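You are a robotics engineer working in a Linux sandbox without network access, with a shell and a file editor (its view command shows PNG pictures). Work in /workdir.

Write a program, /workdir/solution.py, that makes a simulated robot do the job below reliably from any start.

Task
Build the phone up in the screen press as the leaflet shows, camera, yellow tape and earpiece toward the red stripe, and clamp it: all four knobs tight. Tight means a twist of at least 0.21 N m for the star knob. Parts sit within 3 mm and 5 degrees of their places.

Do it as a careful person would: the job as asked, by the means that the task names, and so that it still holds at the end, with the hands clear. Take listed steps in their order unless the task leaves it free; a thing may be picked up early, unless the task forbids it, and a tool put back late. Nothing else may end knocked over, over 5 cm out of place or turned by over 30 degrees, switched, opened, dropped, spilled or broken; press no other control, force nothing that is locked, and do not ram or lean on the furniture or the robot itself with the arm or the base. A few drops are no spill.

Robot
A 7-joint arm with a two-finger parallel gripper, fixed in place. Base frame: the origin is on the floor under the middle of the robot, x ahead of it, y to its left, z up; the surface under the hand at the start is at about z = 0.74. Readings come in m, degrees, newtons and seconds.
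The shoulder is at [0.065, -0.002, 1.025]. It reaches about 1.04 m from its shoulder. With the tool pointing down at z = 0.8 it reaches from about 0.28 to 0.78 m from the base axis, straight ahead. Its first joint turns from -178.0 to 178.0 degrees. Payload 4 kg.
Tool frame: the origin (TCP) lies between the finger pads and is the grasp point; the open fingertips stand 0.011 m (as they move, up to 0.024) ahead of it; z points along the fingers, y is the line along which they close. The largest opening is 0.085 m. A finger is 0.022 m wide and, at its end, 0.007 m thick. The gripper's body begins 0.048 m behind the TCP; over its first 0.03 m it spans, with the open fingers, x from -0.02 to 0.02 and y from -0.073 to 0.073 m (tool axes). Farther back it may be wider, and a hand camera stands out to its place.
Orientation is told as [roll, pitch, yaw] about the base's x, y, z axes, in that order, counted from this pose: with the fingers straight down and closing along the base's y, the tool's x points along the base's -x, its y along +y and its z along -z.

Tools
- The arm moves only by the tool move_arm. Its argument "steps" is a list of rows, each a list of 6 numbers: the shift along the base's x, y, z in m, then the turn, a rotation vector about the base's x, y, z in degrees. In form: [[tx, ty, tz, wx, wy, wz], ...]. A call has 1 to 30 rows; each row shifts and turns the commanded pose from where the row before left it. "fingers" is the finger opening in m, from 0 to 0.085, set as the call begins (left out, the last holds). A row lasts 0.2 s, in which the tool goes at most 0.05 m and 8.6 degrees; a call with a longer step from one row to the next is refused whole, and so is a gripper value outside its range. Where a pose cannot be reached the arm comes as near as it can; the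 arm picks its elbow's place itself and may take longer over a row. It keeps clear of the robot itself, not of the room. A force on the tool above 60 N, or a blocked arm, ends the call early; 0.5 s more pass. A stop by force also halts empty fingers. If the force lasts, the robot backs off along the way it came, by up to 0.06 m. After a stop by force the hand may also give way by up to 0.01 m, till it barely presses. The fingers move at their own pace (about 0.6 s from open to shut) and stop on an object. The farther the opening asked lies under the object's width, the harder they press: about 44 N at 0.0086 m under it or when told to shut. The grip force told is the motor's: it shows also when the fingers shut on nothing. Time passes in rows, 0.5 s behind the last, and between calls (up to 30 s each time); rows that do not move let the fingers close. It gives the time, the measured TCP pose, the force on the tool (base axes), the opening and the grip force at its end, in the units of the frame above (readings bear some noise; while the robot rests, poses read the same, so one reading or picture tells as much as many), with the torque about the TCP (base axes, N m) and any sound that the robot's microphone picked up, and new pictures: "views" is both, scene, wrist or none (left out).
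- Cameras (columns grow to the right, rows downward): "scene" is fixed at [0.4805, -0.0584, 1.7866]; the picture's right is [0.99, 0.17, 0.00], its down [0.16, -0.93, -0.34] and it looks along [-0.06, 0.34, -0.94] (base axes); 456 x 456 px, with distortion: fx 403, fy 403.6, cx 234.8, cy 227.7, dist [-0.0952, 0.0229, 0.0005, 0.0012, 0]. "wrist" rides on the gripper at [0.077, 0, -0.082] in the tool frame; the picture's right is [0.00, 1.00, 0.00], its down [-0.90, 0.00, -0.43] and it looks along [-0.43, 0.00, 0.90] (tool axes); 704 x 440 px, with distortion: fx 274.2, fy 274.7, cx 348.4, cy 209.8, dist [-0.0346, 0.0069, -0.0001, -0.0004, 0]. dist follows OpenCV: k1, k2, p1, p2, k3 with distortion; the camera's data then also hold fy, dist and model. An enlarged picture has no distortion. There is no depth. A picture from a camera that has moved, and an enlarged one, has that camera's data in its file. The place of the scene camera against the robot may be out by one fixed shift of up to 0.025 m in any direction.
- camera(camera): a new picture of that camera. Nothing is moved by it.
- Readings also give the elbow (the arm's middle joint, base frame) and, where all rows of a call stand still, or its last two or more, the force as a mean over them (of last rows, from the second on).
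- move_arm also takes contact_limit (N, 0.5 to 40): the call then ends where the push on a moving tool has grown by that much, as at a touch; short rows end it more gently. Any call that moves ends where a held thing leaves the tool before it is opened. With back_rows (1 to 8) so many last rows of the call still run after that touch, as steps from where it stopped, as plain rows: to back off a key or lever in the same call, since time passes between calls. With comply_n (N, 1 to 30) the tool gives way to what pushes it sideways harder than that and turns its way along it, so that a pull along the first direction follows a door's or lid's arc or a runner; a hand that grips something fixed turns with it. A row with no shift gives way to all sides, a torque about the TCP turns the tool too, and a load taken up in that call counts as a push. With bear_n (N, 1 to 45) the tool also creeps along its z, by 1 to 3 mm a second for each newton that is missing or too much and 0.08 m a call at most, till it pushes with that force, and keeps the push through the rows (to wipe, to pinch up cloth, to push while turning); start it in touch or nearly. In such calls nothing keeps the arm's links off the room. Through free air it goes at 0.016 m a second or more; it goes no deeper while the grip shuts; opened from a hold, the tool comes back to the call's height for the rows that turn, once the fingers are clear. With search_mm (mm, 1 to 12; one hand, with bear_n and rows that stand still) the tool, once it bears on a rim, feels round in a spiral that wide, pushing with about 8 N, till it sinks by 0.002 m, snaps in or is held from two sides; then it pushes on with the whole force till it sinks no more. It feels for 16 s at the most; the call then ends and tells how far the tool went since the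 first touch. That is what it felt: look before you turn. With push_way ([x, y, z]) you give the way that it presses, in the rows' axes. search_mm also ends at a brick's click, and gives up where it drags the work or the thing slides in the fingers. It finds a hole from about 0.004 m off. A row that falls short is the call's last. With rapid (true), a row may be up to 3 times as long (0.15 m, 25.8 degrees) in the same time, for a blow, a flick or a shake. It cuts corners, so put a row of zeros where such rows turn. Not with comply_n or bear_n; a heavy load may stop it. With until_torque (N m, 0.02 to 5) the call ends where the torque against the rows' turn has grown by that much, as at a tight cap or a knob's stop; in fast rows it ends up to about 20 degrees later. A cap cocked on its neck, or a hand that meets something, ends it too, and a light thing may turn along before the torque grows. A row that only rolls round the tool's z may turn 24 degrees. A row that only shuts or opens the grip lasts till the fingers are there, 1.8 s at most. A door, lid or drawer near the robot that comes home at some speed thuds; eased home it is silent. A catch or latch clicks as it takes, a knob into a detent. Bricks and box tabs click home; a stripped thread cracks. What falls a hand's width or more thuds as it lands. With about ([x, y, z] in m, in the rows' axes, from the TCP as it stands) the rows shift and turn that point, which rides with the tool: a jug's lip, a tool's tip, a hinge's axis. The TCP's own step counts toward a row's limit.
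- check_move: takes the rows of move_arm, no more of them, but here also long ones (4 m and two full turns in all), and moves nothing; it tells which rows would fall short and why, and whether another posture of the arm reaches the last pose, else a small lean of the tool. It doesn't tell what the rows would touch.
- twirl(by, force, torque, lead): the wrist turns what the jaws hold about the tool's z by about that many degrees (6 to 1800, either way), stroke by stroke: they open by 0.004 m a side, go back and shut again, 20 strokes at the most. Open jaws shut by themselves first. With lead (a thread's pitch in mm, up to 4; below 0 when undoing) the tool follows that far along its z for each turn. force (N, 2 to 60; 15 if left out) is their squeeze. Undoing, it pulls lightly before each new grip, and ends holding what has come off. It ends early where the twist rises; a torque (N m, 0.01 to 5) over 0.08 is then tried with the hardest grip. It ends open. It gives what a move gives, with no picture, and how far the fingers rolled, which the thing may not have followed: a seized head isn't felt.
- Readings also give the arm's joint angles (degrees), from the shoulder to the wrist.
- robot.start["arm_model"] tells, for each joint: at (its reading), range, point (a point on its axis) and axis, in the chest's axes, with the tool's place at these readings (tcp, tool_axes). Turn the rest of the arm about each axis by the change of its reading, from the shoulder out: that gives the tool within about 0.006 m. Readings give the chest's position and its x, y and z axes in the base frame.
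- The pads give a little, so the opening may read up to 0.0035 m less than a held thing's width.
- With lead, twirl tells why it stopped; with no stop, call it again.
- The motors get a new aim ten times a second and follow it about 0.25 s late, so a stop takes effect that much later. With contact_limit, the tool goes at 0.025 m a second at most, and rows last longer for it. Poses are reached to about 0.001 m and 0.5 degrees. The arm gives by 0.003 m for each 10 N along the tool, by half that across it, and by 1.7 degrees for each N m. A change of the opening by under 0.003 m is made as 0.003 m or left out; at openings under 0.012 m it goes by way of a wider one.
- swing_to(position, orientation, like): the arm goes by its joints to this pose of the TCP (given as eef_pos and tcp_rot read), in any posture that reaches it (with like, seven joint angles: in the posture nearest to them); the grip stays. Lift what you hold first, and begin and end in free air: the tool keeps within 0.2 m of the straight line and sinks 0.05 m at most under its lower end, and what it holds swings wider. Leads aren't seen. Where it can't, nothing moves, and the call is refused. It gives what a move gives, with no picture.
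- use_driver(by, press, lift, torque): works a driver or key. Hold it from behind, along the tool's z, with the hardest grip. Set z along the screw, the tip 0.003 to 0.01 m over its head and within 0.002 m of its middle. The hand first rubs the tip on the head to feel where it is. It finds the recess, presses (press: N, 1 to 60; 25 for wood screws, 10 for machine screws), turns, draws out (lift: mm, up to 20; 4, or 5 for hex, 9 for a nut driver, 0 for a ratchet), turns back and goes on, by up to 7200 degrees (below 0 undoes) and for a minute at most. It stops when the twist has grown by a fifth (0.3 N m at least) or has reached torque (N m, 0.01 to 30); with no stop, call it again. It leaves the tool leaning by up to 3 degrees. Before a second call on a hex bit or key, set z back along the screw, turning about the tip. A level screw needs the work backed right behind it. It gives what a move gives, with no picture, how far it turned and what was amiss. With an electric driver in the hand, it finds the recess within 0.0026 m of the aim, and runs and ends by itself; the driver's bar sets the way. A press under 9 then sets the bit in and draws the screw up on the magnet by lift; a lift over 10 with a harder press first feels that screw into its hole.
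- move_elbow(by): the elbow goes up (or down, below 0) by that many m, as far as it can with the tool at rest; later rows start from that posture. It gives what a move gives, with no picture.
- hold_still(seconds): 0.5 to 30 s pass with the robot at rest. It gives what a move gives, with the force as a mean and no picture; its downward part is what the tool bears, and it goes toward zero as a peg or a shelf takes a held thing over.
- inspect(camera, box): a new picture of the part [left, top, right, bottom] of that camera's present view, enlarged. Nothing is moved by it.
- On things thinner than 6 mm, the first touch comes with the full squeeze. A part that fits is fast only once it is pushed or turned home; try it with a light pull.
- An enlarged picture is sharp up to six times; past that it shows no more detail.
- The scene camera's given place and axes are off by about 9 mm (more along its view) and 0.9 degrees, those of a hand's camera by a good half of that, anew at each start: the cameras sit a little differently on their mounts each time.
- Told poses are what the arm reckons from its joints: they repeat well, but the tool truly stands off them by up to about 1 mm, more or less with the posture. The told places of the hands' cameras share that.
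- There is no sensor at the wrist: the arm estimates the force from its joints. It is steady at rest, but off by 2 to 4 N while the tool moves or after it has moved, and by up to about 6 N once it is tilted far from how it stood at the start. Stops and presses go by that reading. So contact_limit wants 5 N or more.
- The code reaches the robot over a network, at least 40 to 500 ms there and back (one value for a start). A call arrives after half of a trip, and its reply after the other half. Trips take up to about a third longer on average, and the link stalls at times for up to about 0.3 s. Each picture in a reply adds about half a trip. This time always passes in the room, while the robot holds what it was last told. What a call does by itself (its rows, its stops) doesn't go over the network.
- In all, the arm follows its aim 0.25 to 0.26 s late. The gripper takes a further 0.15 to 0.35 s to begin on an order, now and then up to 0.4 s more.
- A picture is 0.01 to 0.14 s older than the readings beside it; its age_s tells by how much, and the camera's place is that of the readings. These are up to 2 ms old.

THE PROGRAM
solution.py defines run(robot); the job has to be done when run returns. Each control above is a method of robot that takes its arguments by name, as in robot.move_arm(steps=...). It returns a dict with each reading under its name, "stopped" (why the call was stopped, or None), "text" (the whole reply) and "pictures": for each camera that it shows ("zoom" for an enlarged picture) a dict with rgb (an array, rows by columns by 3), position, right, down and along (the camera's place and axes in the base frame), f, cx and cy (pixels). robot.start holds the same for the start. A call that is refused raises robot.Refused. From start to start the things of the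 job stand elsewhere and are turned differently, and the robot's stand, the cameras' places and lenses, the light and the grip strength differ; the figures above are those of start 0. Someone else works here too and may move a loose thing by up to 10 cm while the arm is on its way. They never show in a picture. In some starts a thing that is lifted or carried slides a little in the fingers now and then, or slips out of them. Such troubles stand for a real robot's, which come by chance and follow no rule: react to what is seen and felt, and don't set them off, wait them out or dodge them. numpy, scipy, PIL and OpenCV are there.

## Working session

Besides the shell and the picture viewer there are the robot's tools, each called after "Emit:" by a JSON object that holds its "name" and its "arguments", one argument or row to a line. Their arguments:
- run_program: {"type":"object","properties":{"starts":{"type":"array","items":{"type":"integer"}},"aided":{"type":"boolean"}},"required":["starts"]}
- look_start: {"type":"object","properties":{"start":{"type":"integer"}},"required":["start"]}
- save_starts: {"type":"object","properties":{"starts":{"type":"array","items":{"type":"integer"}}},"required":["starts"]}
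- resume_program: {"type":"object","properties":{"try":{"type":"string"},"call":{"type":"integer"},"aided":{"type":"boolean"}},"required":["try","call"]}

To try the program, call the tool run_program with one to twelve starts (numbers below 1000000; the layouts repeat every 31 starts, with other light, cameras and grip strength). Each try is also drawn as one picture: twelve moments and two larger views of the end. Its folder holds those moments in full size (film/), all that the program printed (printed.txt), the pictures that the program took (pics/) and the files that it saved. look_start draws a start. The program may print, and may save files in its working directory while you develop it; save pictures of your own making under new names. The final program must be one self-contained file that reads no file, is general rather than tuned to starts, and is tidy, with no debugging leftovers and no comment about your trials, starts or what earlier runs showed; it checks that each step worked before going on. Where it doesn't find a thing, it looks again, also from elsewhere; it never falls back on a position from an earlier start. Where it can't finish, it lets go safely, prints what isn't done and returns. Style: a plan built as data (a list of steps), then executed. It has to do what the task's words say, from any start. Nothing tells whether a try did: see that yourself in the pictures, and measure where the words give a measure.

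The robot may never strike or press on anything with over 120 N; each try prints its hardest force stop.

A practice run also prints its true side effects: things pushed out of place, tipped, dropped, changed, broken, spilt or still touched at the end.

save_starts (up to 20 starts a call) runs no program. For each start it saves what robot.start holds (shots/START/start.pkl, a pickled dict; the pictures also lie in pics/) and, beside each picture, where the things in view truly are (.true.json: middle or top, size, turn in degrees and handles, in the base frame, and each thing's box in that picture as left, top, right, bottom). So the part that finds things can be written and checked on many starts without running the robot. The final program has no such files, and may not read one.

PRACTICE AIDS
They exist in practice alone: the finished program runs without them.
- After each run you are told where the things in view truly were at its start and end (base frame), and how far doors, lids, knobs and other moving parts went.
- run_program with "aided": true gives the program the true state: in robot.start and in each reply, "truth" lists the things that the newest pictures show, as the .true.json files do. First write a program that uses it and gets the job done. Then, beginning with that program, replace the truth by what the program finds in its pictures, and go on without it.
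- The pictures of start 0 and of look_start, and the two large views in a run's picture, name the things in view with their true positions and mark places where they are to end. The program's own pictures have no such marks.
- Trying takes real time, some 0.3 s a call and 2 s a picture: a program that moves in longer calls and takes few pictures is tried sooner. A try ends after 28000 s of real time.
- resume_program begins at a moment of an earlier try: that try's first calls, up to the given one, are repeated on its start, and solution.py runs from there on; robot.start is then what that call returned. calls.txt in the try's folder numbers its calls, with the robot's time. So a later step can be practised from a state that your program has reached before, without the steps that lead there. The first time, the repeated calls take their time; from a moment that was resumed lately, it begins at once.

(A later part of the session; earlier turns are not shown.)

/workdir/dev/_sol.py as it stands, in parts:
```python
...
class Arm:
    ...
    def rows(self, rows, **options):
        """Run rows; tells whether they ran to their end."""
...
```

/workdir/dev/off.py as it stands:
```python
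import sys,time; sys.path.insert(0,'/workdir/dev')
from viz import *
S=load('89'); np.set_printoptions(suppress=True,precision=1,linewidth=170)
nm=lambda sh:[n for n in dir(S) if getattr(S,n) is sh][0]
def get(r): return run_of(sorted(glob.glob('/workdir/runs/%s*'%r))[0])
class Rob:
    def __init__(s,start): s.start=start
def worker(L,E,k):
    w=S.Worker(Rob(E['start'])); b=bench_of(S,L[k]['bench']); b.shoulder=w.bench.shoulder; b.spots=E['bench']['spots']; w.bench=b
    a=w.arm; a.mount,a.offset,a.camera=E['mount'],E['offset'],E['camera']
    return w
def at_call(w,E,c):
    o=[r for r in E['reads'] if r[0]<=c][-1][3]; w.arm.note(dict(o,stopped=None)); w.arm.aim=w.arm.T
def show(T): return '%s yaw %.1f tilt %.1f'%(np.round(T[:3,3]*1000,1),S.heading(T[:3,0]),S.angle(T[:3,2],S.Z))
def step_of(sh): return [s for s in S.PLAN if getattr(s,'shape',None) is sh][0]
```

View /workdir/dev/m.png

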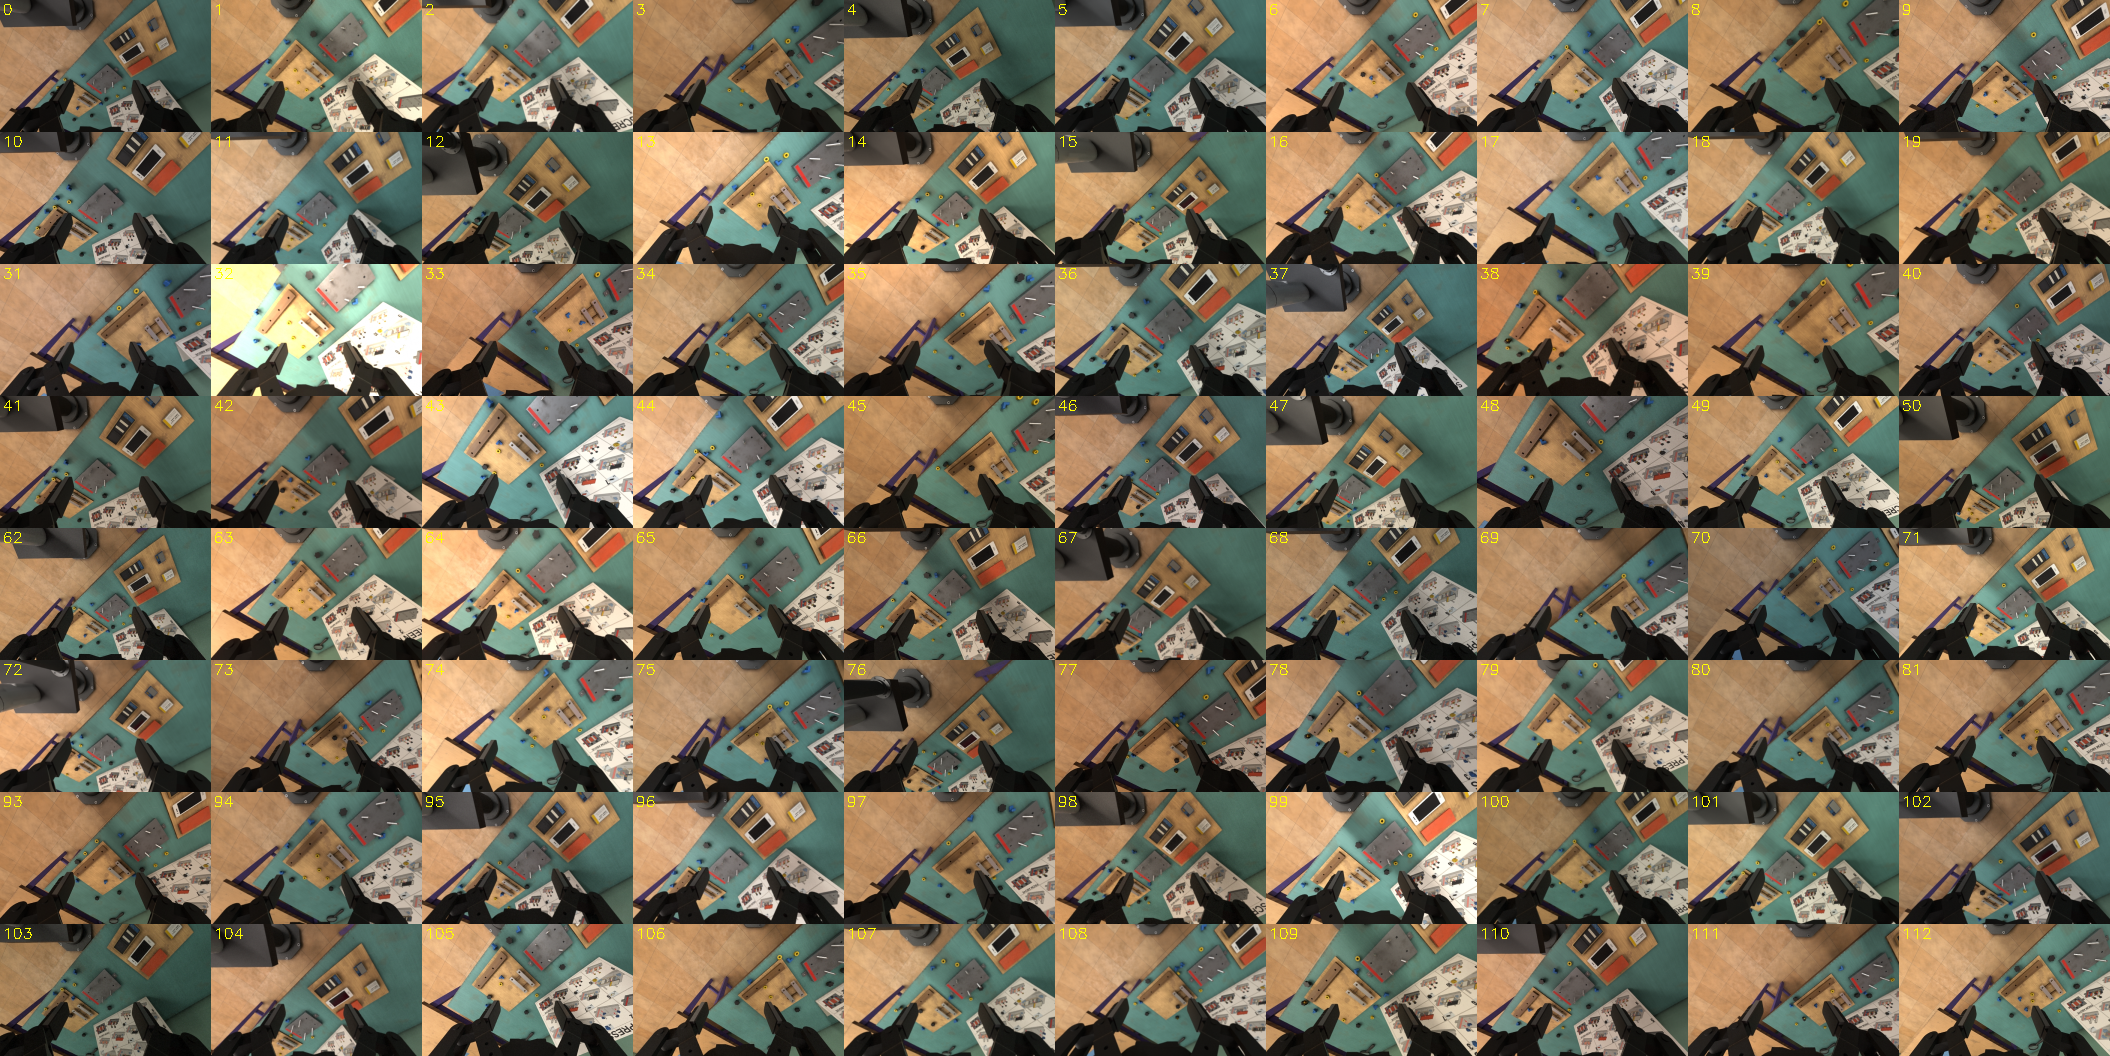

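```bash
cd /workdir && cat > dev/c2.py <<'EOF'
import sys; sys.path.insert(0,'dev')
from off import *
np.set_printoptions(precision=2,linewidth=220)
def stat(rgb):
    rgb=cv2.GaussianBlur(rgb.astype('f4'),(0,0),1.5)+6
    r,g,b=cv2.split(rgb); red,blue,light=np.log(r/g),np.log(b/g),r+g+b
    t=(red<-0.1)&(blue<0.12)&(blue>-0.25)&(light>150)
    return (np.median(red[t]),np.median(blue[t]),np.median(light[t])/3,(rgb.max(2)>255).mean()) if t.mean()>0.05 else (np.nan,)*4
for r in sys.argv[1:]:
    L,E=get(r); rows=np.array([stat(E['start']['pictures']['wrist']['rgb'])]+[stat(cv2.imdecode(l['png'],1)) for l in L[:60:3]])
    print(r); print(rows.T)
EOF
python3 dev/c2.py 042_start38 042_start37 041_start13
```

```text
042_start38
[[ -0.18  -0.16  -0.21  -0.18  -0.21  -0.19  -0.21  -0.18  -0.16  -0.19  -0.2   -0.21  -0.18  -0.17  -0.18]
 [ -0.18  -0.19  -0.19  -0.19  -0.19  -0.19  -0.2   -0.19  -0.18  -0.19  -0.18  -0.19  -0.19  -0.19  -0.19]
 [ 98.27 100.73  87.05 118.35  90.39  87.27  71.31 109.47 107.87  88.83  89.73  85.1  115.52 101.23 107.26]
 [  0.     0.     0.     0.01   0.     0.     0.     0.     0.     0.     0.     0.     0.     0.     0.  ]]
042_start37
[[ -0.39  -0.4   -0.35  -0.37  -0.35  -0.37  -0.34  -0.36    nan  -0.36  -0.38  -0.35  -0.34  -0.34  -0.37  -0.37  -0.32  -0.35  -0.35    nan    nan]
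 [ -0.02  -0.02  -0.02  -0.02  -0.02  -0.02  -0.01  -0.02    nan  -0.01  -0.01  -0.02  -0.01  -0.02  -0.01  -0.01  -0.01  -0.02  -0.01    nan    nan]
 [102.68  98.42 123.81 115.11 102.89 105.8  105.5   75.68    nan 131.94 117.46  97.18 108.21 108.79 130.53  95.84 130.85 105.12  80.31    nan    nan]
 [  0.     0.     0.     0.     0.     0.     0.     0.      nan   0.     0.     0.     0.     0.     0.     0.     0.     0.     0.      nan    nan]]
041_start13
[[ -0.33  -0.31  -0.29  -0.3   -0.29  -0.29  -0.29  -0.3   -0.31  -0.26  -0.32  -0.3   -0.28  -0.31  -0.29  -0.29    nan  -0.32  -0.33  -0.3     nan]
 [ -0.07  -0.06  -0.07  -0.08  -0.06  -0.06  -0.07  -0.06  -0.05  -0.05  -0.05  -0.07  -0.06  -0.06  -0.05  -0.06    nan  -0.07  -0.07  -0.06    nan]
 [145.38 151.95 131.54 107.59 126.44 142.13 120.21 143.18 148.13 120.97 134.08 123.86 135.6  147.69 140.63 151.26    nan 137.56 126.36 122.51    nan]
 [  0.11   0.     0.     0.     0.     0.03   0.     0.     0.02   0.     0.     0.     0.     0.     0.     0.01    nan   0.     0.11   0.      nan]]
```

View /workdir/shots/32/pics/000_wrist.png

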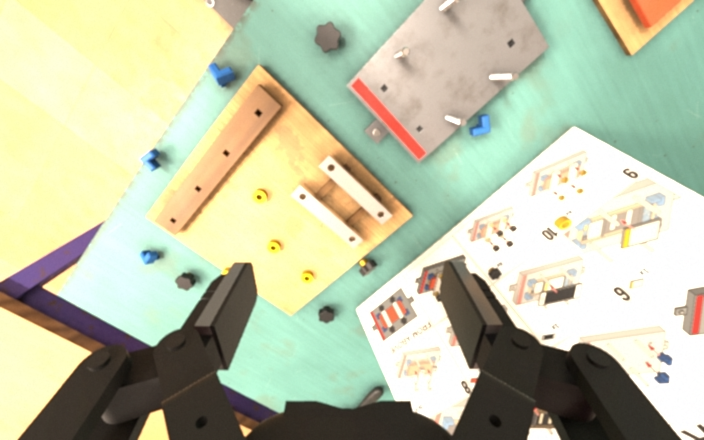

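```bash
cd /workdir && wc -l src/*.py && cat src/00_head.py src/10_geometry.py src/20_vision.py
```

```text
    38 src/00_head.py
   142 src/10_geometry.py
   308 src/20_vision.py
    93 src/25_chart.py
   117 src/30_models.py
   100 src/40_hand.py
   171 src/45_recognise.py
   187 src/50_arm.py
    80 src/55_grips.py
    78 src/58_plan.py
   236 src/60_bench.py
   153 src/65_move.py
   119 src/70_find.py
   147 src/75_choose.py
   413 src/80_work.py
    10 src/90_run.py
  2392 total
"""Build the phone up in the screen press and clamp it.

The job is a list of steps (PLAN). Every step finds its part with the hand camera, fits a
model of it to the pictures, grips it, measures how it sits in the fingers, sets it in and
looks at the result. Lengths are in metres and angles in degrees; shapes are given in mm.
"""
from collections import Counter
from dataclasses import dataclass, field, replace
from functools import lru_cache, reduce
from itertools import product

import cv2
import numpy as np
from scipy.optimize import least_squares
from scipy.spatial import ConvexHull
from scipy.spatial.transform import Rotation

MM = 0.001
X, Y, Z = np.eye(3)
TABLE_LEVEL, REACH = 0.74, 0.98


class Trouble(Exception):
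    """A step did not work out."""


class Slip(Trouble):
    """The part has left the fingers."""


class Blocked(Trouble):
    """The arm cannot get to a place."""


class Hopeless(Trouble):
    """Trying again would not help."""


# ---------------------------------------------------------------- geometry

def unit(v):
    v = np.asarray(v, float)
    return v / np.maximum(np.linalg.norm(v, axis=-1, keepdims=True), 1e-12)


def turn(axis, degrees):
    return cv2.Rodrigues(unit(axis) * np.radians(degrees))[0]


def rotvec(R):
    return Rotation.from_matrix(R).as_rotvec()


def pose(R=np.eye(3), p=(0, 0, 0)):
    T = np.eye(4)
    T[:3, :3], T[:3, 3] = R, p
    return T


def flat(x, y, z=0.0, yaw=0.0):
    return pose(turn(Z, yaw), (x, y, z))


def inv(T):
    return pose(T[:3, :3].T, -T[:3, :3].T @ T[:3, 3])


def apply(T, points):
    return np.asarray(points, float) @ T[:3, :3].T + T[:3, 3]


def shifted(T, by):
    return pose(T[:3, :3], T[:3, 3] + by)


def nudged(T, d):
    """T after a shift d[:3] and a turn d[3:] (radians) about its own origin, in outer axes."""
    return pose(cv2.Rodrigues(np.array(d[3:], float))[0] @ T[:3, :3], T[:3, 3] + d[:3])


def difference(A, B):
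    """The d for which nudged(B, d) is A."""
    return np.r_[A[:3, 3] - B[:3, 3], rotvec(A[:3, :3] @ B[:3, :3].T)]


def apart(A, B):
    d = difference(A, B)
    return np.linalg.norm(d[:3]), np.degrees(np.linalg.norm(d[3:]))


def gap(a, b):
    """The distance between two points as seen from above."""
    return np.hypot(a[0] - b[0], a[1] - b[1])


def angle(a, b):
    return np.degrees(np.arccos(np.clip(unit(a) @ unit(b), -1, 1)))


def heading(v):
    return np.degrees(np.arctan2(v[1], v[0]))


def aligning(a, b):
    """The least turn that brings direction a to direction b."""
    axis = np.cross(a, b)
    if np.linalg.norm(axis) < 1e-9:
        axis = np.cross(a, X if abs(unit(a)[0]) < 0.9 else Y)
    return turn(axis, angle(a, b))


def levelled(T):
    return pose(aligning(T[:3, 2], Z) @ T[:3, :3], T[:3, 3])


def rect(x0, x1, y0, y1, z):
    return np.array([[x0, y0, z], [x1, y0, z], [x1, y1, z], [x0, y1, z]], float) * MM


def circle(x, y, radius, z, n=32):
    a = np.arange(n) * 2 * np.pi / n
    return np.c_[x + radius * np.cos(a), y + radius * np.sin(a), np.full(n, z)] * MM


def rounded(half_x, half_y, radius, z):
    a = np.radians(np.linspace(0, 90, 5))
    corners = [(1, 1), (-1, 1), (-1, -1), (1, -1)]
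    return np.vstack([np.c_[sx * (half_x - radius) + radius * np.cos(a + k * np.pi / 2),
                            sy * (half_y - radius) + radius * np.sin(a + k * np.pi / 2),
                            np.full(5, z)] for k, (sx, sy) in enumerate(corners)]) * MM


class Solid:
    """A convex body, given by rings of corner points; `tint` is the channel it stands out in."""

    def __init__(self, *rings, tint=None):
        self.points, self.tint = np.vstack(rings), tint
        self.planes = np.unique(ConvexHull(self.points).equations.round(7), axis=0)

    def hides(self, eye, points, margin=-0.12 * MM):
        """Which points lie behind the body or in it, as seen from the eye."""
        start = self.planes[:, :3] @ eye + self.planes[:, 3] - margin
        slope = (points - eye) @ self.planes[:, :3].T
        slope[np.abs(slope) < 1e-12] = 1e-12
        t = -start / slope
        enter = np.where(slope < 0, t, 0).max(1)
        leave = np.where(slope > 0, t, 1).min(1)
        return np.maximum(enter, 0) < np.minimum(leave, 1)


def block(x0, x1, y0, y1, z0, z1, tint=None):
    return Solid(rect(x0, x1, y0, y1, z0), rect(x0, x1, y0, y1, z1), tint=tint)


def cylinder(x, y, radius, z0, z1, tint=None, n=32):
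    return Solid(circle(x, y, radius, z0, n), circle(x, y, radius, z1, n), tint=tint)


@dataclass
class Mark:
    """A flat patch, counter-clockwise about its face's normal, that stands out in a channel."""
    ring: np.ndarray
    tint: str
    sides: tuple = None


@dataclass(eq=False)
class Shape:
    """A thing's model. `pattern` lists the patches of paint that it shows from above."""
    solids: list
    marks: list = field(default_factory=list)
    pitch: float = 1.5 * MM
    pattern: list = None

    def __post_init__(self):
        self.points = np.vstack([s.points for s in self.solids])
        self.middle = (self.points.min(0) + self.points.max(0)) / 2
        self.radius = np.linalg.norm(self.points - self.middle, axis=1).max()


# ---------------------------------------------------------------- pictures

def _ratio(a, b):
    return (a - b) / (a + b + 16)


CHANNELS = {
    'light': lambda r, g, b: np.log(r + g + b + 40) / 3,
    'dark': lambda r, g, b: -np.log(r + g + b + 40) / 3,
    'blue': lambda r, g, b: _ratio(b, 0.75 * g + 0.25 * r),
    'yellow': lambda r, g, b: _ratio(np.minimum(g, 1.2 * r), b),
    'red': lambda r, g, b: _ratio(r, g),
    'warm': lambda r, g, b: _ratio(r, b),
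    'grey': lambda r, g, b: -np.hypot(r - 1.06 * g, b - 0.96 * g) / (r + g + 16),
}


class View:
    """A picture with its camera. `mount` corrects the told camera pose, in the camera's axes."""

    def __init__(self, picture, mount=np.eye(4), hand=()):
        self.rgb = picture['rgb']
        self.size = np.array(self.rgb.shape[1::-1])
        axes = np.column_stack([picture['right'], picture['down'], picture['along']])
        self.told = pose(Rotation.from_matrix(axes).as_matrix(), picture['position'])
        self.T = self.told @ mount
        self.f = np.array([picture['f'], picture.get('fy', picture['f'])])
        self.c = np.array([picture['cx'], picture['cy']])
        self.dist = np.array(picture.get('dist', np.zeros(5)), float)
        self.hand = list(hand)
        self._cache = {}

    @property
    def eye(self):
        return self.T[:3, 3]

    def project(self, points):
        d = (np.asarray(points, float) - self.eye) @ self.T[:3, :3]
        depth = np.maximum(d[..., 2], 1e-4)
        x, y = d[..., 0] / depth, d[..., 1] / depth
        if self.dist.any():
            k1, k2, p1, p2, k3 = self.dist
            r2 = np.minimum(x * x + y * y, 3.0)
            gain = 1 + r2 * (k1 + r2 * (k2 + r2 * k3))
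            x, y = (x * gain + 2 * p1 * x * y + p2 * (r2 + 2 * x * x),
                    y * gain + 2 * p2 * x * y + p1 * (r2 + 2 * y * y))
        return np.stack([x, y], -1) * self.f + self.c

    def rays(self, pixels):
        pixels = (np.asarray(pixels, float).reshape(-1, 1, 2) - self.c) / self.f
        xy = cv2.undistortPoints(pixels, np.eye(3), self.dist)[:, 0]
        return unit(np.c_[xy, np.ones(len(xy))] @ self.T[:3, :3].T)

    def on_level(self, pixels, z):
        rays = self.rays(pixels)
        return self.eye + rays * (z - self.eye[2]) / np.minimum(rays[:, 2:], -1e-3)

    def scale(self, point):
        """Pixels per metre at a point."""
        return self.f[0] / max((point - self.eye) @ self.T[:3, 2], 0.01)

    def shows(self, pixels, border=0):
        return ((pixels >= border) & (pixels <= self.size - 1 - border)).all(-1)

    def smooth(self, blur):
        if ('rgb', blur) not in self._cache:
            self._cache['rgb', blur] = cv2.GaussianBlur(self.rgb.astype(np.float32), (0, 0), blur)
        return self._cache['rgb', blur]

    def channel(self, tint, blur=0.8):
        if (tint, blur) not in self._cache:
            rgb = self.smooth(blur)
            if tint == 'any':
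                colour = [CHANNELS[c](*cv2.split(rgb)) for c in ('light', 'red', 'warm')]
                self._cache[tint, blur] = np.dstack(colour)
            else:
                self._cache[tint, blur] = CHANNELS[tint](*cv2.split(rgb))
        return self._cache[tint, blur]

    def sample(self, image, pixels):
        pixels = pixels.astype(np.float32)
        return cv2.remap(image, pixels[..., 0], pixels[..., 1], cv2.INTER_LINEAR,
                         borderMode=cv2.BORDER_REPLICATE)

    def cover(self, placed, grow=0):
        """The mask of the pixels that placed solids, [(solid, pose), ...], cover."""
        mask = np.zeros(self.rgb.shape[:2], np.uint8)
        for solid, T in placed:
            pixels = np.clip(self.project(apply(T, solid.points)), -5000, 5000)
            cv2.fillConvexPoly(mask, cv2.convexHull(np.int32(np.round(pixels * 8))), 1, shift=3)
        if grow:
            mask = cv2.dilate(mask, np.ones((2 * grow + 1,) * 2, np.uint8))
        return mask > 0


def placed(shape, T):
    return [(solid, T) for solid in shape.solids]


def along_ring(ring, pitch, sides=None):
    """Evenly spread points on a closed ring, and the ring's direction at each."""
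    steps = np.roll(ring, -1, 0) - ring
    ends = np.cumsum(np.linalg.norm(steps, axis=1))
    count = max(16, int(ends[-1] / pitch))
    at = (np.arange(count) + 0.5) * ends[-1] / count
    side = np.searchsorted(ends, at)
    if sides is not None:
        at, side = at[np.isin(side, sides)], side[np.isin(side, sides)]
    way = unit(steps[side])
    return ring[side] + steps[side] - way * (ends[side] - at)[:, None], way


def edges_in_view(shape, T, view, others=()):
    """Visible points on a shape's edges: (points, pixels, outward normals, channels)."""
    eye = apply(inv(T), view.eye)
    points, ways, tints = [], [], []
    for solid in shape.solids:
        if solid.tint:
            pixels = view.project(apply(T, solid.points)).astype(np.float32)
            ring = solid.points[cv2.convexHull(pixels, clockwise=True, returnPoints=False)[:, 0]]
            if len(ring) < 3:
                continue
            p, way = along_ring(ring, shape.pitch)
            outside = p + unit(np.cross(way, eye - p)) * 0.4 * MM
            free = np.ones(len(p), bool)
            for other in shape.solids:
                if other is not solid:
                    reach = 2.0 if other.tint == solid.tint else 1.0
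                    free &= ~other.hides(eye, eye + (outside - eye) * reach, 0)
            points.append(p[free]), ways.append(way[free]), tints.append([solid.tint] * free.sum())
    for mark in shape.marks:
        normal = unit(np.cross(mark.ring, np.roll(mark.ring, -1, 0)).sum(0))
        if normal @ unit(eye - mark.ring.mean(0)) > 0.15:
            p, way = along_ring(mark.ring, shape.pitch, mark.sides)
            free = ~np.any([solid.hides(eye, p) for solid in shape.solids], 0)
            points.append(p[free]), ways.append(way[free]), tints.append([mark.tint] * free.sum())
    if not points:
        return np.zeros((0, 3)), np.zeros((0, 2)), np.zeros((0, 2)), np.zeros(0, str)
    points, ways, tints = np.vstack(points), np.vstack(ways), np.array(sum(tints, []), str)
    world = apply(T, points)
    pixels = view.project(world)
    tangent = view.project(apply(T, points + ways * 0.1 * MM)) - pixels
    keep = view.shows(pixels, 4)
    for solid, where in list(others) + view.hand:
        back = inv(where)
        keep &= ~solid.hides(apply(back, view.eye), apply(back, world), 0.4 * MM)
    normals = unit(np.c_[-tangent[:, 1], tangent[:, 0]])
    return points[keep], pixels[keep], normals[keep], tints[keep]


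def find_edges(view, pixels, normals, tints, reach):
    """For each point, the offset (pixels) to the edge along its normal and the edge's contrast."""
    step = max(0.5, reach / 14)
    blur = next((b for b in (0.7, 1.4, 2.8) if b >= step), 5.6)
    span = max(1, int(round(1.3 * blur / step)))
    half = int(np.ceil(reach / step)) + 1
    offsets = np.arange(-half - span, half + span + 1) * step
    sideways = np.c_[normals[:, 1], -normals[:, 0]] * 1.5 * blur
    line = pixels[:, None] + normals[:, None] * offsets[:, None]
    drop = np.zeros((len(pixels), 2 * half + 1))
    for tint in set(tints):
        some = tints == tint
        image = view.channel(tint.lstrip('-'), blur)
        profile = sum(view.sample(image, line[some] + k * sideways[some, None]) for k in (-1, 0, 1)) / 3
        change = profile[:, :-2 * span] - profile[:, 2 * span:]
        sign = -1 if tint.startswith('-') else 1
        drop[some] = np.linalg.norm(change, axis=2) if tint == 'any' else sign * change
    offsets = offsets[span + 1:-span - 1]
    before, here, after = drop[:, :-2], drop[:, 1:-1], drop[:, 2:]
    peaks = np.where((here >= before) & (here > after), np.maximum(here, 0), 0)
    best = (np.sqrt(peaks) * np.exp(-0.5 * (offsets / reach) ** 2)).argmax(1)
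    a, b, c = (v[np.arange(len(best)), best] for v in (before, here, after))
    fine = np.clip(0.5 * (a - c) / np.minimum(a - 2 * b + c, -1e-9), -0.5, 0.5)
    return offsets[best] + fine * step, peaks[np.arange(len(best)), best]


@dataclass
class Matches:
    """Edge points of a shape, each with the line in a picture that it was found on."""
    view: View
    points: np.ndarray
    normals: np.ndarray
    lines: np.ndarray
    weights: np.ndarray
    scale: float

    def errors(self, T):
        pixels = self.view.project(apply(T, self.points))
        return ((pixels * self.normals).sum(1) - self.lines) / self.scale


def match(shape, T, view, reach, others=()):
    points, pixels, normals, tints = edges_in_view(shape, T, view, others)
    scale = view.scale(apply(T, shape.middle))
    offsets, contrast = np.zeros((2, len(points)))
    if len(points):
        offsets, contrast = find_edges(view, pixels, normals, tints, max(reach * scale, 2.0))
    weights = np.clip((contrast - 0.012) / 0.04, 0, 1)
    return Matches(view, points, normals, (pixels * normals).sum(1) + offsets, weights, scale)


@dataclass
class Fit:
    """A pose, and the share of the edges that bear it out: of all, and of those across the worst direction."""
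    T: np.ndarray
    score: float
    worst: float = 0.0

    @property
    def trust(self):
        return min(self.score, 1.6 * self.worst)


def best_of(fits):
    return max(fits, key=lambda result: result.score)


def belief(T, shift, spin, axes=np.eye(3)):
    """A prior: pose T, within so many mm along and so many degrees about each of the axes."""
    stiff = np.zeros((6, 6))
    stiff[:3, :3] = (axes / (np.array(shift) * MM)).T
    stiff[3:, 3:] = (axes / np.radians(spin)).T
    return T, stiff


def spinning(prior):
    """The same prior, but open to any turn about the pose's own z."""
    T, stiff = prior
    axis = np.r_[0, 0, 0, T[:3, 2]]
    return T, stiff - 0.99 * np.outer(stiff @ axis, axis)


def fit(shape, T, views, reaches=(4, 2, 1, 0.5), prior=None, others=(), slack=0.0):
    """Refine a pose until the shape's edges lie on those in the pictures.

    `reaches` tell how far (mm) edges are looked for, `slack` how far (mm) a camera may stand off.
    """
    centre, stiff = prior or belief(T, (30, 30, 30), (60, 60, 60))
    offsets = np.zeros((len(views), 3))
    known = np.diag(np.r_[np.zeros(6), np.full(offsets.size, (max(slack, 1e-3) * MM) ** -2.0)])
    known[:6, :6] = stiff.T @ stiff
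    for reach in np.array(reaches) * MM:
        found = [match(shape, shifted(T, by), view, reach, others) for view, by in zip(views, offsets)]
        weights = np.concatenate([m.weights for m in found])
        source = np.concatenate([np.full(len(m.points), k) for k, m in enumerate(found)])
        pixel = np.array([1 / m.scale for m in found])[source]
        if weights.sum() < 6:
            return Fit(T, 0.0)

        def errors(T):
            return np.concatenate([m.errors(shifted(T, by)) for m, by in zip(found, offsets)])

        for tolerance in (0.6, 0.35, 0.2, 0.2):
            e = errors(T)
            J = np.column_stack([(errors(nudged(T, d)) - e) / 1e-5 for d in np.eye(6) * 1e-5])
            J = np.hstack([J] + [J[:, :3] * (source == k)[:, None] for k in range(len(views))])
            width = np.maximum(reach * tolerance, 0.6 * pixel)
            w = weights / (1 + (e / width) ** 2) ** 2 / (0.25 * MM + pixel + 0.3 * reach) ** 2
            now = np.r_[difference(T, centre), offsets.ravel()]
            d = -np.linalg.solve(J.T @ (J * w[:, None]) + known, J.T @ (w * e) + known @ now)
            T, offsets = nudged(T, d[:6]), offsets + d[6:].reshape(-1, 3)
    good = (np.abs(errors(T)) < 0.12 * MM + 0.7 * pixel) & (weights > 0.15)
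    across, spare = J[:, :3], 3 * np.eye(3)
    shares = np.linalg.solve(across.T @ across + spare, across[good].T @ across[good] + spare * good.mean())
    return Fit(T, good.mean(), np.linalg.eigvals(shares).real.min())


def slide(shape, T, views, spread, others=(), axes=(X, Y)):
    """Shift a pose by up to `spread` mm along two axes, to where its edges meet the most contrast."""
    step = max(0.8, spread / 12) * MM
    ticks = np.arange(-spread * MM, spread * MM + step / 2, step)
    shifts = np.array(list(product(ticks, ticks))) @ np.array(axes)
    total, count = np.zeros(len(shifts)), 0
    for view in views:
        points, pixels, normals, tints = edges_in_view(shape, T, view, others)
        span = 0.6 * step * view.scale(apply(T, shape.middle))
        blur = next((b for b in (0.7, 1.4, 2.8) if b >= 0.6 * span), 5.6)
        for tint in set(tints):
            some = np.flatnonzero(tints == tint)[::2]
            line = view.project(apply(T, points[some]) + shifts[:, None])
            image = view.channel(tint.lstrip('-'), blur)
            change = view.sample(image, line - normals[some] * span) - view.sample(image, line + normals[some] * span)
            change = np.linalg.norm(change, axis=2) if tint == 'any' else -change if tint[0] == '-' else change
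            total += np.sqrt(np.clip((change - 0.008) / 0.06, 0, 1)).sum(1)
            count += len(some)
    return Fit(shifted(T, shifts[total.argmax()]), total.max() / max(count, 1))


def locate(shape, T, views, spread, prior, others=(), yaws=(0,), axes=(X, Y)):
    """Fit a shape that lies within `spread` mm of a pose."""
    first = best_of(slide(shape, T @ flat(0, 0, 0, yaw), views, spread, others, axes) for yaw in yaws)
    reaches = [reach for reach in (3, 1.5) if reach < spread / 3] + [1.2, 0.7, 0.4]
    return fit(shape, first.T, views, reaches, prior, others, 0.4 if len(views) > 1 else 0)


def hunt(shape, guesses, views, spread, others):
    """Fits of a flat shape that lies near one of many poses, at any tilt: first to one picture, then to all."""
    starts = []
    for result in sorted((slide(shape, T, views[:1], spread, others) for T in guesses), key=lambda f: -f.score):
        if len(starts) < 8 and all(np.greater(apart(result.T, T), (7 * MM, 5)).any() for T in starts):
            starts.append(result.T)
    for T in starts:
        T = fit(shape, T, views[:1], (4, 3, 2, 1), belief(T, (10, 10, 5), (12, 12, 8)), others).T
        ray = unit(views[0].eye - T[:3, 3])
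        T = slide(shape, T, views[1:], 15, others, (ray, 0.1 * np.cross(ray, X))).T
        yield fit(shape, T, views, (4, 2.5, 1.5, 1, 0.5), belief(T, (5, 5, 5), (12, 12, 5)), others, 0.4)
```

```bash
cd /workdir && cat src/25_chart.py src/30_models.py
```

```text
PAINTS = ('table', 'wood', 'blue', 'yellow', 'red', 'plain', 'white', 'black', 'dim')


def disc(size):
    return cv2.getStructuringElement(cv2.MORPH_ELLIPSE, (int(size) | 1,) * 2)


@lru_cache(maxsize=4)
def paints(view, blur=0.7):
    """For each pixel, how well it fits each of the PAINTS, from 0 to 1. Dim is darker than all around it."""
    r, g, b = cv2.split(view.smooth(blur) + 6)
    red, blue, light = np.log(r / g), np.log(b / g), np.log(r + g + b)

    def above(value, low, high):
        return np.clip((value - low) / (high - low), 0, 1)

    shares = {'blue': above(blue, 0.1, 0.22) * above(-red, 0.0, 0.15),
              'yellow': above(-blue - 2 * red, 0.2, 0.4) * above(red, -0.15, -0.05) * above(-blue, 0.25, 0.4),
              'red': above(red + 0.5 * blue, 0.25, 0.4)}
    rest = 1 - np.maximum.reduce(list(shares.values()))
    shares['table'] = rest * above(-red, 0.08, 0.18)
    shares['wood'] = rest * above(red - blue, 0.28, 0.42) * above(red, 0.0, 0.1)
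    ground = light[np.maximum(shares['table'], shares['wood']) > 0.9]
    light = light - np.median(ground if len(ground) > 100 else light)
    shares['black'] = above(-light, 0.55, 0.9) * rest
    shares['plain'] = np.maximum(rest - shares['table'] - shares['wood'], shares['black'])
    shares['white'] = shares['plain'] * above(light, -0.1, 0.2)
    cell = 2 * MM * view.scale(view.on_level([view.size / 2], TABLE_LEVEL)[0])
    coarse = cv2.resize(light, None, fx=1 / cell, fy=1 / cell, interpolation=cv2.INTER_AREA)
    around = cv2.morphologyEx(coarse, cv2.MORPH_CLOSE, disc(25))
    shares['dim'] = shares['plain'] * above(cv2.resize(around, light.shape[::-1]) - light, 0.1, 0.3)
    return np.dstack([shares[name] for name in PAINTS])


class Chart:
    """The paints in some views, laid out as seen from above on the level of `middle`."""

    def __init__(self, views, middle, half, cell=2 * MM, screens=()):
        ticks = np.arange(-half, half, cell)
        self.cell, self.points = cell, middle + np.stack(np.meshgrid(ticks, ticks, [0.0]), -1)[:, :, 0]
        total = np.zeros(self.points.shape[:2] + (len(PAINTS),), np.float32)
        weight = np.zeros(self.points.shape[:2], np.float32)
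        for view in views:
            hidden, shares = np.float32(view.cover(view.hand, 5)), paints(view)
            for band in (slice(first, first + 150) for first in range(0, len(ticks), 150)):
                points = self.points[band]
                pixels, rays = view.project(points), unit(points - view.eye)
                seen = view.shows(pixels, 2) & (view.sample(hidden, pixels) == 0) & (rays @ view.T[:3, 2] > 0.4)
                for solid, T in screens:
                    seen[seen] = ~solid.hides(apply(inv(T), view.eye), apply(inv(T), points[seen]), 4 * MM)
                w = np.float32(seen * rays[..., 2] ** 20)
                total[band] += np.dstack([view.sample(shares[..., k:k + 4], pixels) for k in (0, 4, 8)]) * w[..., None]
                weight[band] += w
        total /= np.maximum(weight, 1e-9)[..., None]
        self.seen, self.shares = weight > 1e-9, dict(zip(PAINTS, np.moveaxis(total, 2, 0)))
        self.shares['ground'] = np.minimum(self.shares['table'] + self.shares['wood'], 1)

    def inside(self, T, half_x, half_y):
        """Which cells lie in a rectangle (mm) about a pose."""
        return (np.abs(apply(inv(T), self.points)[..., :2]) < np.array([half_x, half_y]) * MM).all(-1)

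    def find(self, pattern, allowed, step=4):
        """The pose that best fits a pattern of (paint, x0, x1, y0, y1) patches, and its score."""
        rows, columns = np.nonzero(allowed & (self.shares[pattern[0][0]] > 0.3))
        if not len(rows):
            return np.eye(4), 0.0
        pad = int(max(np.abs(patch[1:]).max() for patch in pattern) * 1.5 * MM / self.cell) + 2
        width = allowed.shape[1] + 2 * pad
        cells = (rows + pad) * width + columns + pad
        maps = {patch[0]: np.pad(cv2.GaussianBlur(self.shares[patch[0]], (0, 0), 1), pad).ravel()
                for patch in pattern}
        spots = [np.stack(np.meshgrid(np.linspace(x0, x1, int(np.clip((x1 - x0) / 6, 1, 5)) + 1),
                                      np.linspace(y0, y1, int(np.clip((y1 - y0) / 6, 1, 5)) + 1)), -1).reshape(-1, 2)
                 for _, x0, x1, y0, y1 in pattern]
        first = spots[0].mean(0)

        def search(cells, yaws):
            best = 0.0, cells[0], 0.0
            for yaw in yaws:
                R, score = turn(Z, yaw)[:2, :2], 1.0
                for patch, points in zip(pattern, spots):
                    offsets = np.int64(np.round((points - first) @ R.T * MM / self.cell)) @ [1, width]
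                    score = score * (0.1 + 0.9 * maps[patch[0]].take(cells[:, None] + offsets, mode='clip').mean(1))
                best = max(best, (score.max(), cells[score.argmax()], yaw))
            return best

        _, cell, yaw = search(cells[::1 + len(cells) // 3000], np.arange(-180, 180, step))
        near = np.hypot(cells // width - cell // width, cells % width - cell % width) < 10
        score, cell, yaw = search(cells[near], yaw + np.arange(-2 * step, 2 * step, 0.5))
        T = flat(*self.points[cell // width - pad, cell % width - pad], yaw) @ flat(*-first * MM)
        return T, score ** (1 / len(pattern))


# ---------------------------------------------------------------- the things, in mm

CORNERS = ((-1, -1), (1, -1), (1, 1), (-1, 1))
HOLES = [(65.5 * a, 32.5 * b) for a, b in CORNERS]
STUDS = [(32.0 * a, 47.0 * b) for a, b in CORNERS]
STUD_TOP, PRESS_HEIGHT, WOOD_HEIGHT, REST_HEIGHT = 47.5, 18.0, 8.0, 16.0

# The press has its origin in the middle of its top, and x toward the red stripe.
PRESS = Shape(
    [block(-95, 95, -66, 66, -PRESS_HEIGHT, 0)]
    + [block(x - 10, x + 10, -12, 12, -PRESS_HEIGHT, -9) for x in (-105, 105)]
    + [cylinder(x, y, 4, 0, STUD_TOP - 1, n=12) for x, y in STUDS],
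    [Mark(rect(x - 3.2, x + 3.2, y - 3.2, y + 3.2, 0), 'dark') for x, y in HOLES]
    + [Mark(rect(79, 91, -62, 62, 0.1), 'red'), Mark(rect(-95, 95, -66, 66, 0), 'any')]
    + [Mark(circle(x, y, 3.1, STUD_TOP, 16), 'any') for x, y in STUDS],
    pitch=2 * MM,
    pattern=[('red', 82, 88, -56, 56), ('plain', -88, 72, -58, 58), ('plain', 99, 110, -6, 6),
             ('ground', -88, 88, 74, 80), ('ground', -88, 88, -80, -74), ('ground', 101, 106, 20, 60)])

# The tray, the rack and the leaflet have their origin on the table.
_RIM = [('table', -130, 130, 144, 148), ('table', -130, 130, -148, -144), ('table', 144, 148, -130, 130),
        ('table', -148, -144, -130, 130), ('wood', -130, 130, 134, 136), ('wood', -130, 130, -136, -134),
        ('wood', 134, 136, -130, 130), ('wood', -136, -134, -130, 130)]
TRAY = Shape([block(-140, 140, -140, 140, 0, WOOD_HEIGHT, 'red')]
             + [block(x - 5, x + 5, y - 23, y + 23, 0, REST_HEIGHT) for x in (18, 106) for y in (-89, 2, 93)]
             + [block(-96, -72, y - 4, y + 4, 0, REST_HEIGHT) for y in (-70, -46, 40, 64)], pitch=5 * MM,
             pattern=[('wood', -30, -20, -5, 5), ('red', 10, 114, 72, 112), ('black', 25, 99, -16, 20)] + _RIM)
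RACK = Shape([block(-140, 140, -140, 140, 0, WOOD_HEIGHT, 'red'), block(-126.5, 126.5, -128, -89.5, 0, 20.5)]
             + [block(-125, -39, y - 7, y + 7, 0, REST_HEIGHT) for y in (20, 80)], pitch=5 * MM,
             pattern=[('wood', -5, 5, -5, 5), ('plain', -114, -106, 10, 90), ('plain', -58, -50, 10, 90)] + _RIM)
LEAFLET_LEAN = pose(turn(X, 50))
LEAFLET = Shape([Solid(apply(LEAFLET_LEAN, rect(-212, 212, 0, 340, 1)), rect(-212, 212, 0, 220, 0))],
                [Mark(apply(LEAFLET_LEAN, rect(-210, 210, 0, 335, 1.5)), 'grey', (0, 1, 3))], pitch=6 * MM,
                pattern=[('white', -10, 10, 5, 10), ('white', -200, -100, 5, 10), ('white', 100, 200, 5, 10),
                         ('ground', -200, -100, -12, -6), ('ground', 100, 200, -12, -6),
                         ('ground', -226, -218, 0, 8), ('ground', 218, 226, 0, 8)])


def _stop_arm(x0, x1, y0, y1):
    return Solid(rect(x0, x1, y0, y1, 0), rect(x0, x1, y0, y1, 12),
                 rect(x0 + 1.5, x1 - 1.5, y0 + 1.5, y1 - 1.5, 13.5), tint='blue')


# A corner stop has its origin at the root of its peg, and its arms along x and y.
STOP = Shape(
    [_stop_arm(-6, 15, -6, 3), _stop_arm(-6, 3, 1.5, 15),
     Solid(rect(-3, 3, -3, 3, 0), rect(-3, 3, -3, 3, -8.3), rect(-1.8, 1.8, -1.8, 1.8, -9.5), tint='blue')],
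    pitch=0.8 * MM)

# The other parts have their origin in the middle of their underside.
HOUSING = Shape(
    [block(-60, 60, -27, 27, 0, 2), block(-59, 59, 25.8, 29, 0, 8), block(-59, 59, -29, -25.8, 0, 8),
     block(58.8, 62, -26, 26, 0, 8), block(-62, -58.8, -26, 26, 0, 8),
     block(16.2, 20.4, -26, 26, 0, 6.5), block(-59, -42, -26, 26, 0, 6.9)],
    [Mark(rounded(62, 29, 4, 8), 'any'), Mark(rect(-58.8, 58.8, -25.8, 25.8, 8), 'any'),
     Mark(rect(-30.05, -21.85, -20, 20, 2.2), 'light'), Mark(rect(-4.05, 4.15, -20, 20, 2.2), 'light'),
     Mark(rect(-57.8, -43.7, -23.1, 23.1, 7.1), 'blue')], pitch=2 * MM,
    pattern=[('blue', -55, -47, -19, 19), ('plain', -38, 55, -20, 20), ('white', -27, -25, -15, 15),
             ('white', -1, 1, -15, 15)])

BOARD = Shape(
    [block(-18.5, 18.5, -25.1, 25.1, 0.2, 1.3, 'blue'), block(-16.5, 6.6, -22.1, 22.1, 1.3, 4.1),
     block(8, 16.8, 11.5, 20.3, 1.3, 4.4), block(9.3, 15.7, -20.2, -3.9, 1.3, 2.6)],
    [Mark(rect(-16.5, 6.6, -22.1, 22.1, 4.1), '-blue'), Mark(rect(8, 16.8, 11.5, 20.3, 4.4), 'any'),
     Mark(rect(9.3, 15.7, -20.2, -3.9, 2.6), 'warm')], pitch=1.2 * MM,
    pattern=[('plain', -13, 3, -18, 18), ('blue', 10, 16, 0, 8), ('ground', 23, 26, -22, 22),
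             ('ground', -26, -23, -22, 22), ('ground', -15, 15, 30, 33), ('ground', -15, 15, -33, -30)])

BATTERY = Shape(
    [Solid(rect(-28.2, 28.2, -25, 25, 0.2), rect(-28.2, 28.2, -25, 25, 4.2),
           rect(-27.8, 27.8, -24.6, 24.6, 4.55), tint='any')],
    [Mark(rect(-26.3, 19.1, -23.1, 23.1, 4.6), 'any', (0, 2, 3)),
     Mark(rect(19.1, 27.9, -24.5, 24.5, 4.6), 'yellow')],
    pattern=[('yellow', 22, 25, -20, 20), ('white', -23, 15, -20, 20), ('plain', -23, -20, -20, 20)])

SCREEN = Shape(
    [Solid(rounded(62, 29, 4, 0), rounded(62, 29, 4, 3.2), tint='any')],
    [Mark(rect(-44.3, 44.1, -24.1, 24.1, 3.3), 'dark'), Mark(rect(50.9, 53.1, -7.4, 7.4, 3.3), 'dark'),
     Mark(rect(-55.3, -49.9, -7.6, 7.6, 3.3), 'dark'), Mark(circle(52.4, 14.4, 1.7, 3.3, 16), 'dark')],
    pitch=2 * MM,
    pattern=[('black', -40, 40, -20, 20), ('white', 48, 59, -25, -12), ('white', 48, 59, 18, 25),
             ('white', -59, -48, -25, -12), ('white', -59, -48, 12, 25)])

PAD = Shape([block(-62, 62, -29, 29, 0, 8.8, 'red')], pitch=2 * MM,
            pattern=[('red', -40, 40, -24, 24), ('red', 50, 58, -25, 25), ('red', -58, -50, -25, 25)])
SQUASHED_PAD = Shape([block(-62, 62, -27.5, 27.5, 0, 8.8, 'red')], pitch=2 * MM)

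BAR = Shape(
    [block(-10, 10, -60, 60, 0, 10, 'any')],
    [Mark(rect(-10, 10, -60, 60, 10), 'any')] + [Mark(circle(0, y, 4.8, 10), 'any') for y in (-47, 47)],
    pattern=[('plain', -6, 6, -38, 38), ('plain', -6, 6, 54, 56), ('plain', -6, 6, -56, -54),
             ('ground', 16, 19, -50, 50), ('ground', -19, -16, -50, 50),
             ('ground', -6, 6, 67, 70), ('ground', -6, 6, -70, -67)])

SPACER = Shape(
    [cylinder(0, 0, 9.5, 0, 10, 'yellow')],
    [Mark(circle(0, 0, 4.6, 10), 'any'), Mark(circle(0, 0, 4.6, 0)[::-1], 'any')], pitch=0.8 * MM)


def _star(degrees, z, inset=0.0):
    a = np.radians(degrees)
    radius = 13.2 + 1.47 * np.cos(6 * a) - inset
    return np.c_[radius * np.cos(a), radius * np.sin(a), np.full(len(a), z)] * MM


def _star_piece(degrees):
    return Solid(_star(degrees, 8.5, 0.5), _star(degrees, 9), _star(degrees, 19.5), _star(degrees, 20, 0.5),
                 tint='dark')


_LOBE = np.array([-25, -12, -6, 0, 6, 12, 25])
KNOB = Shape(
    [_star_piece(np.r_[_LOBE, _LOBE + 180] + k) for k in (0, 60, 120)]
    + [_star_piece(np.r_[25:360:60, 35:360:60]), cylinder(0, 0, 7.4, 0, 8.5, 'yellow', 24)],
    [Mark(circle(0, 0, 7.4, 0)[::-1], 'any'), Mark(_star(np.arange(0, 360, 4), 20, 0.3), 'any')], pitch=0.9 * MM)
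```

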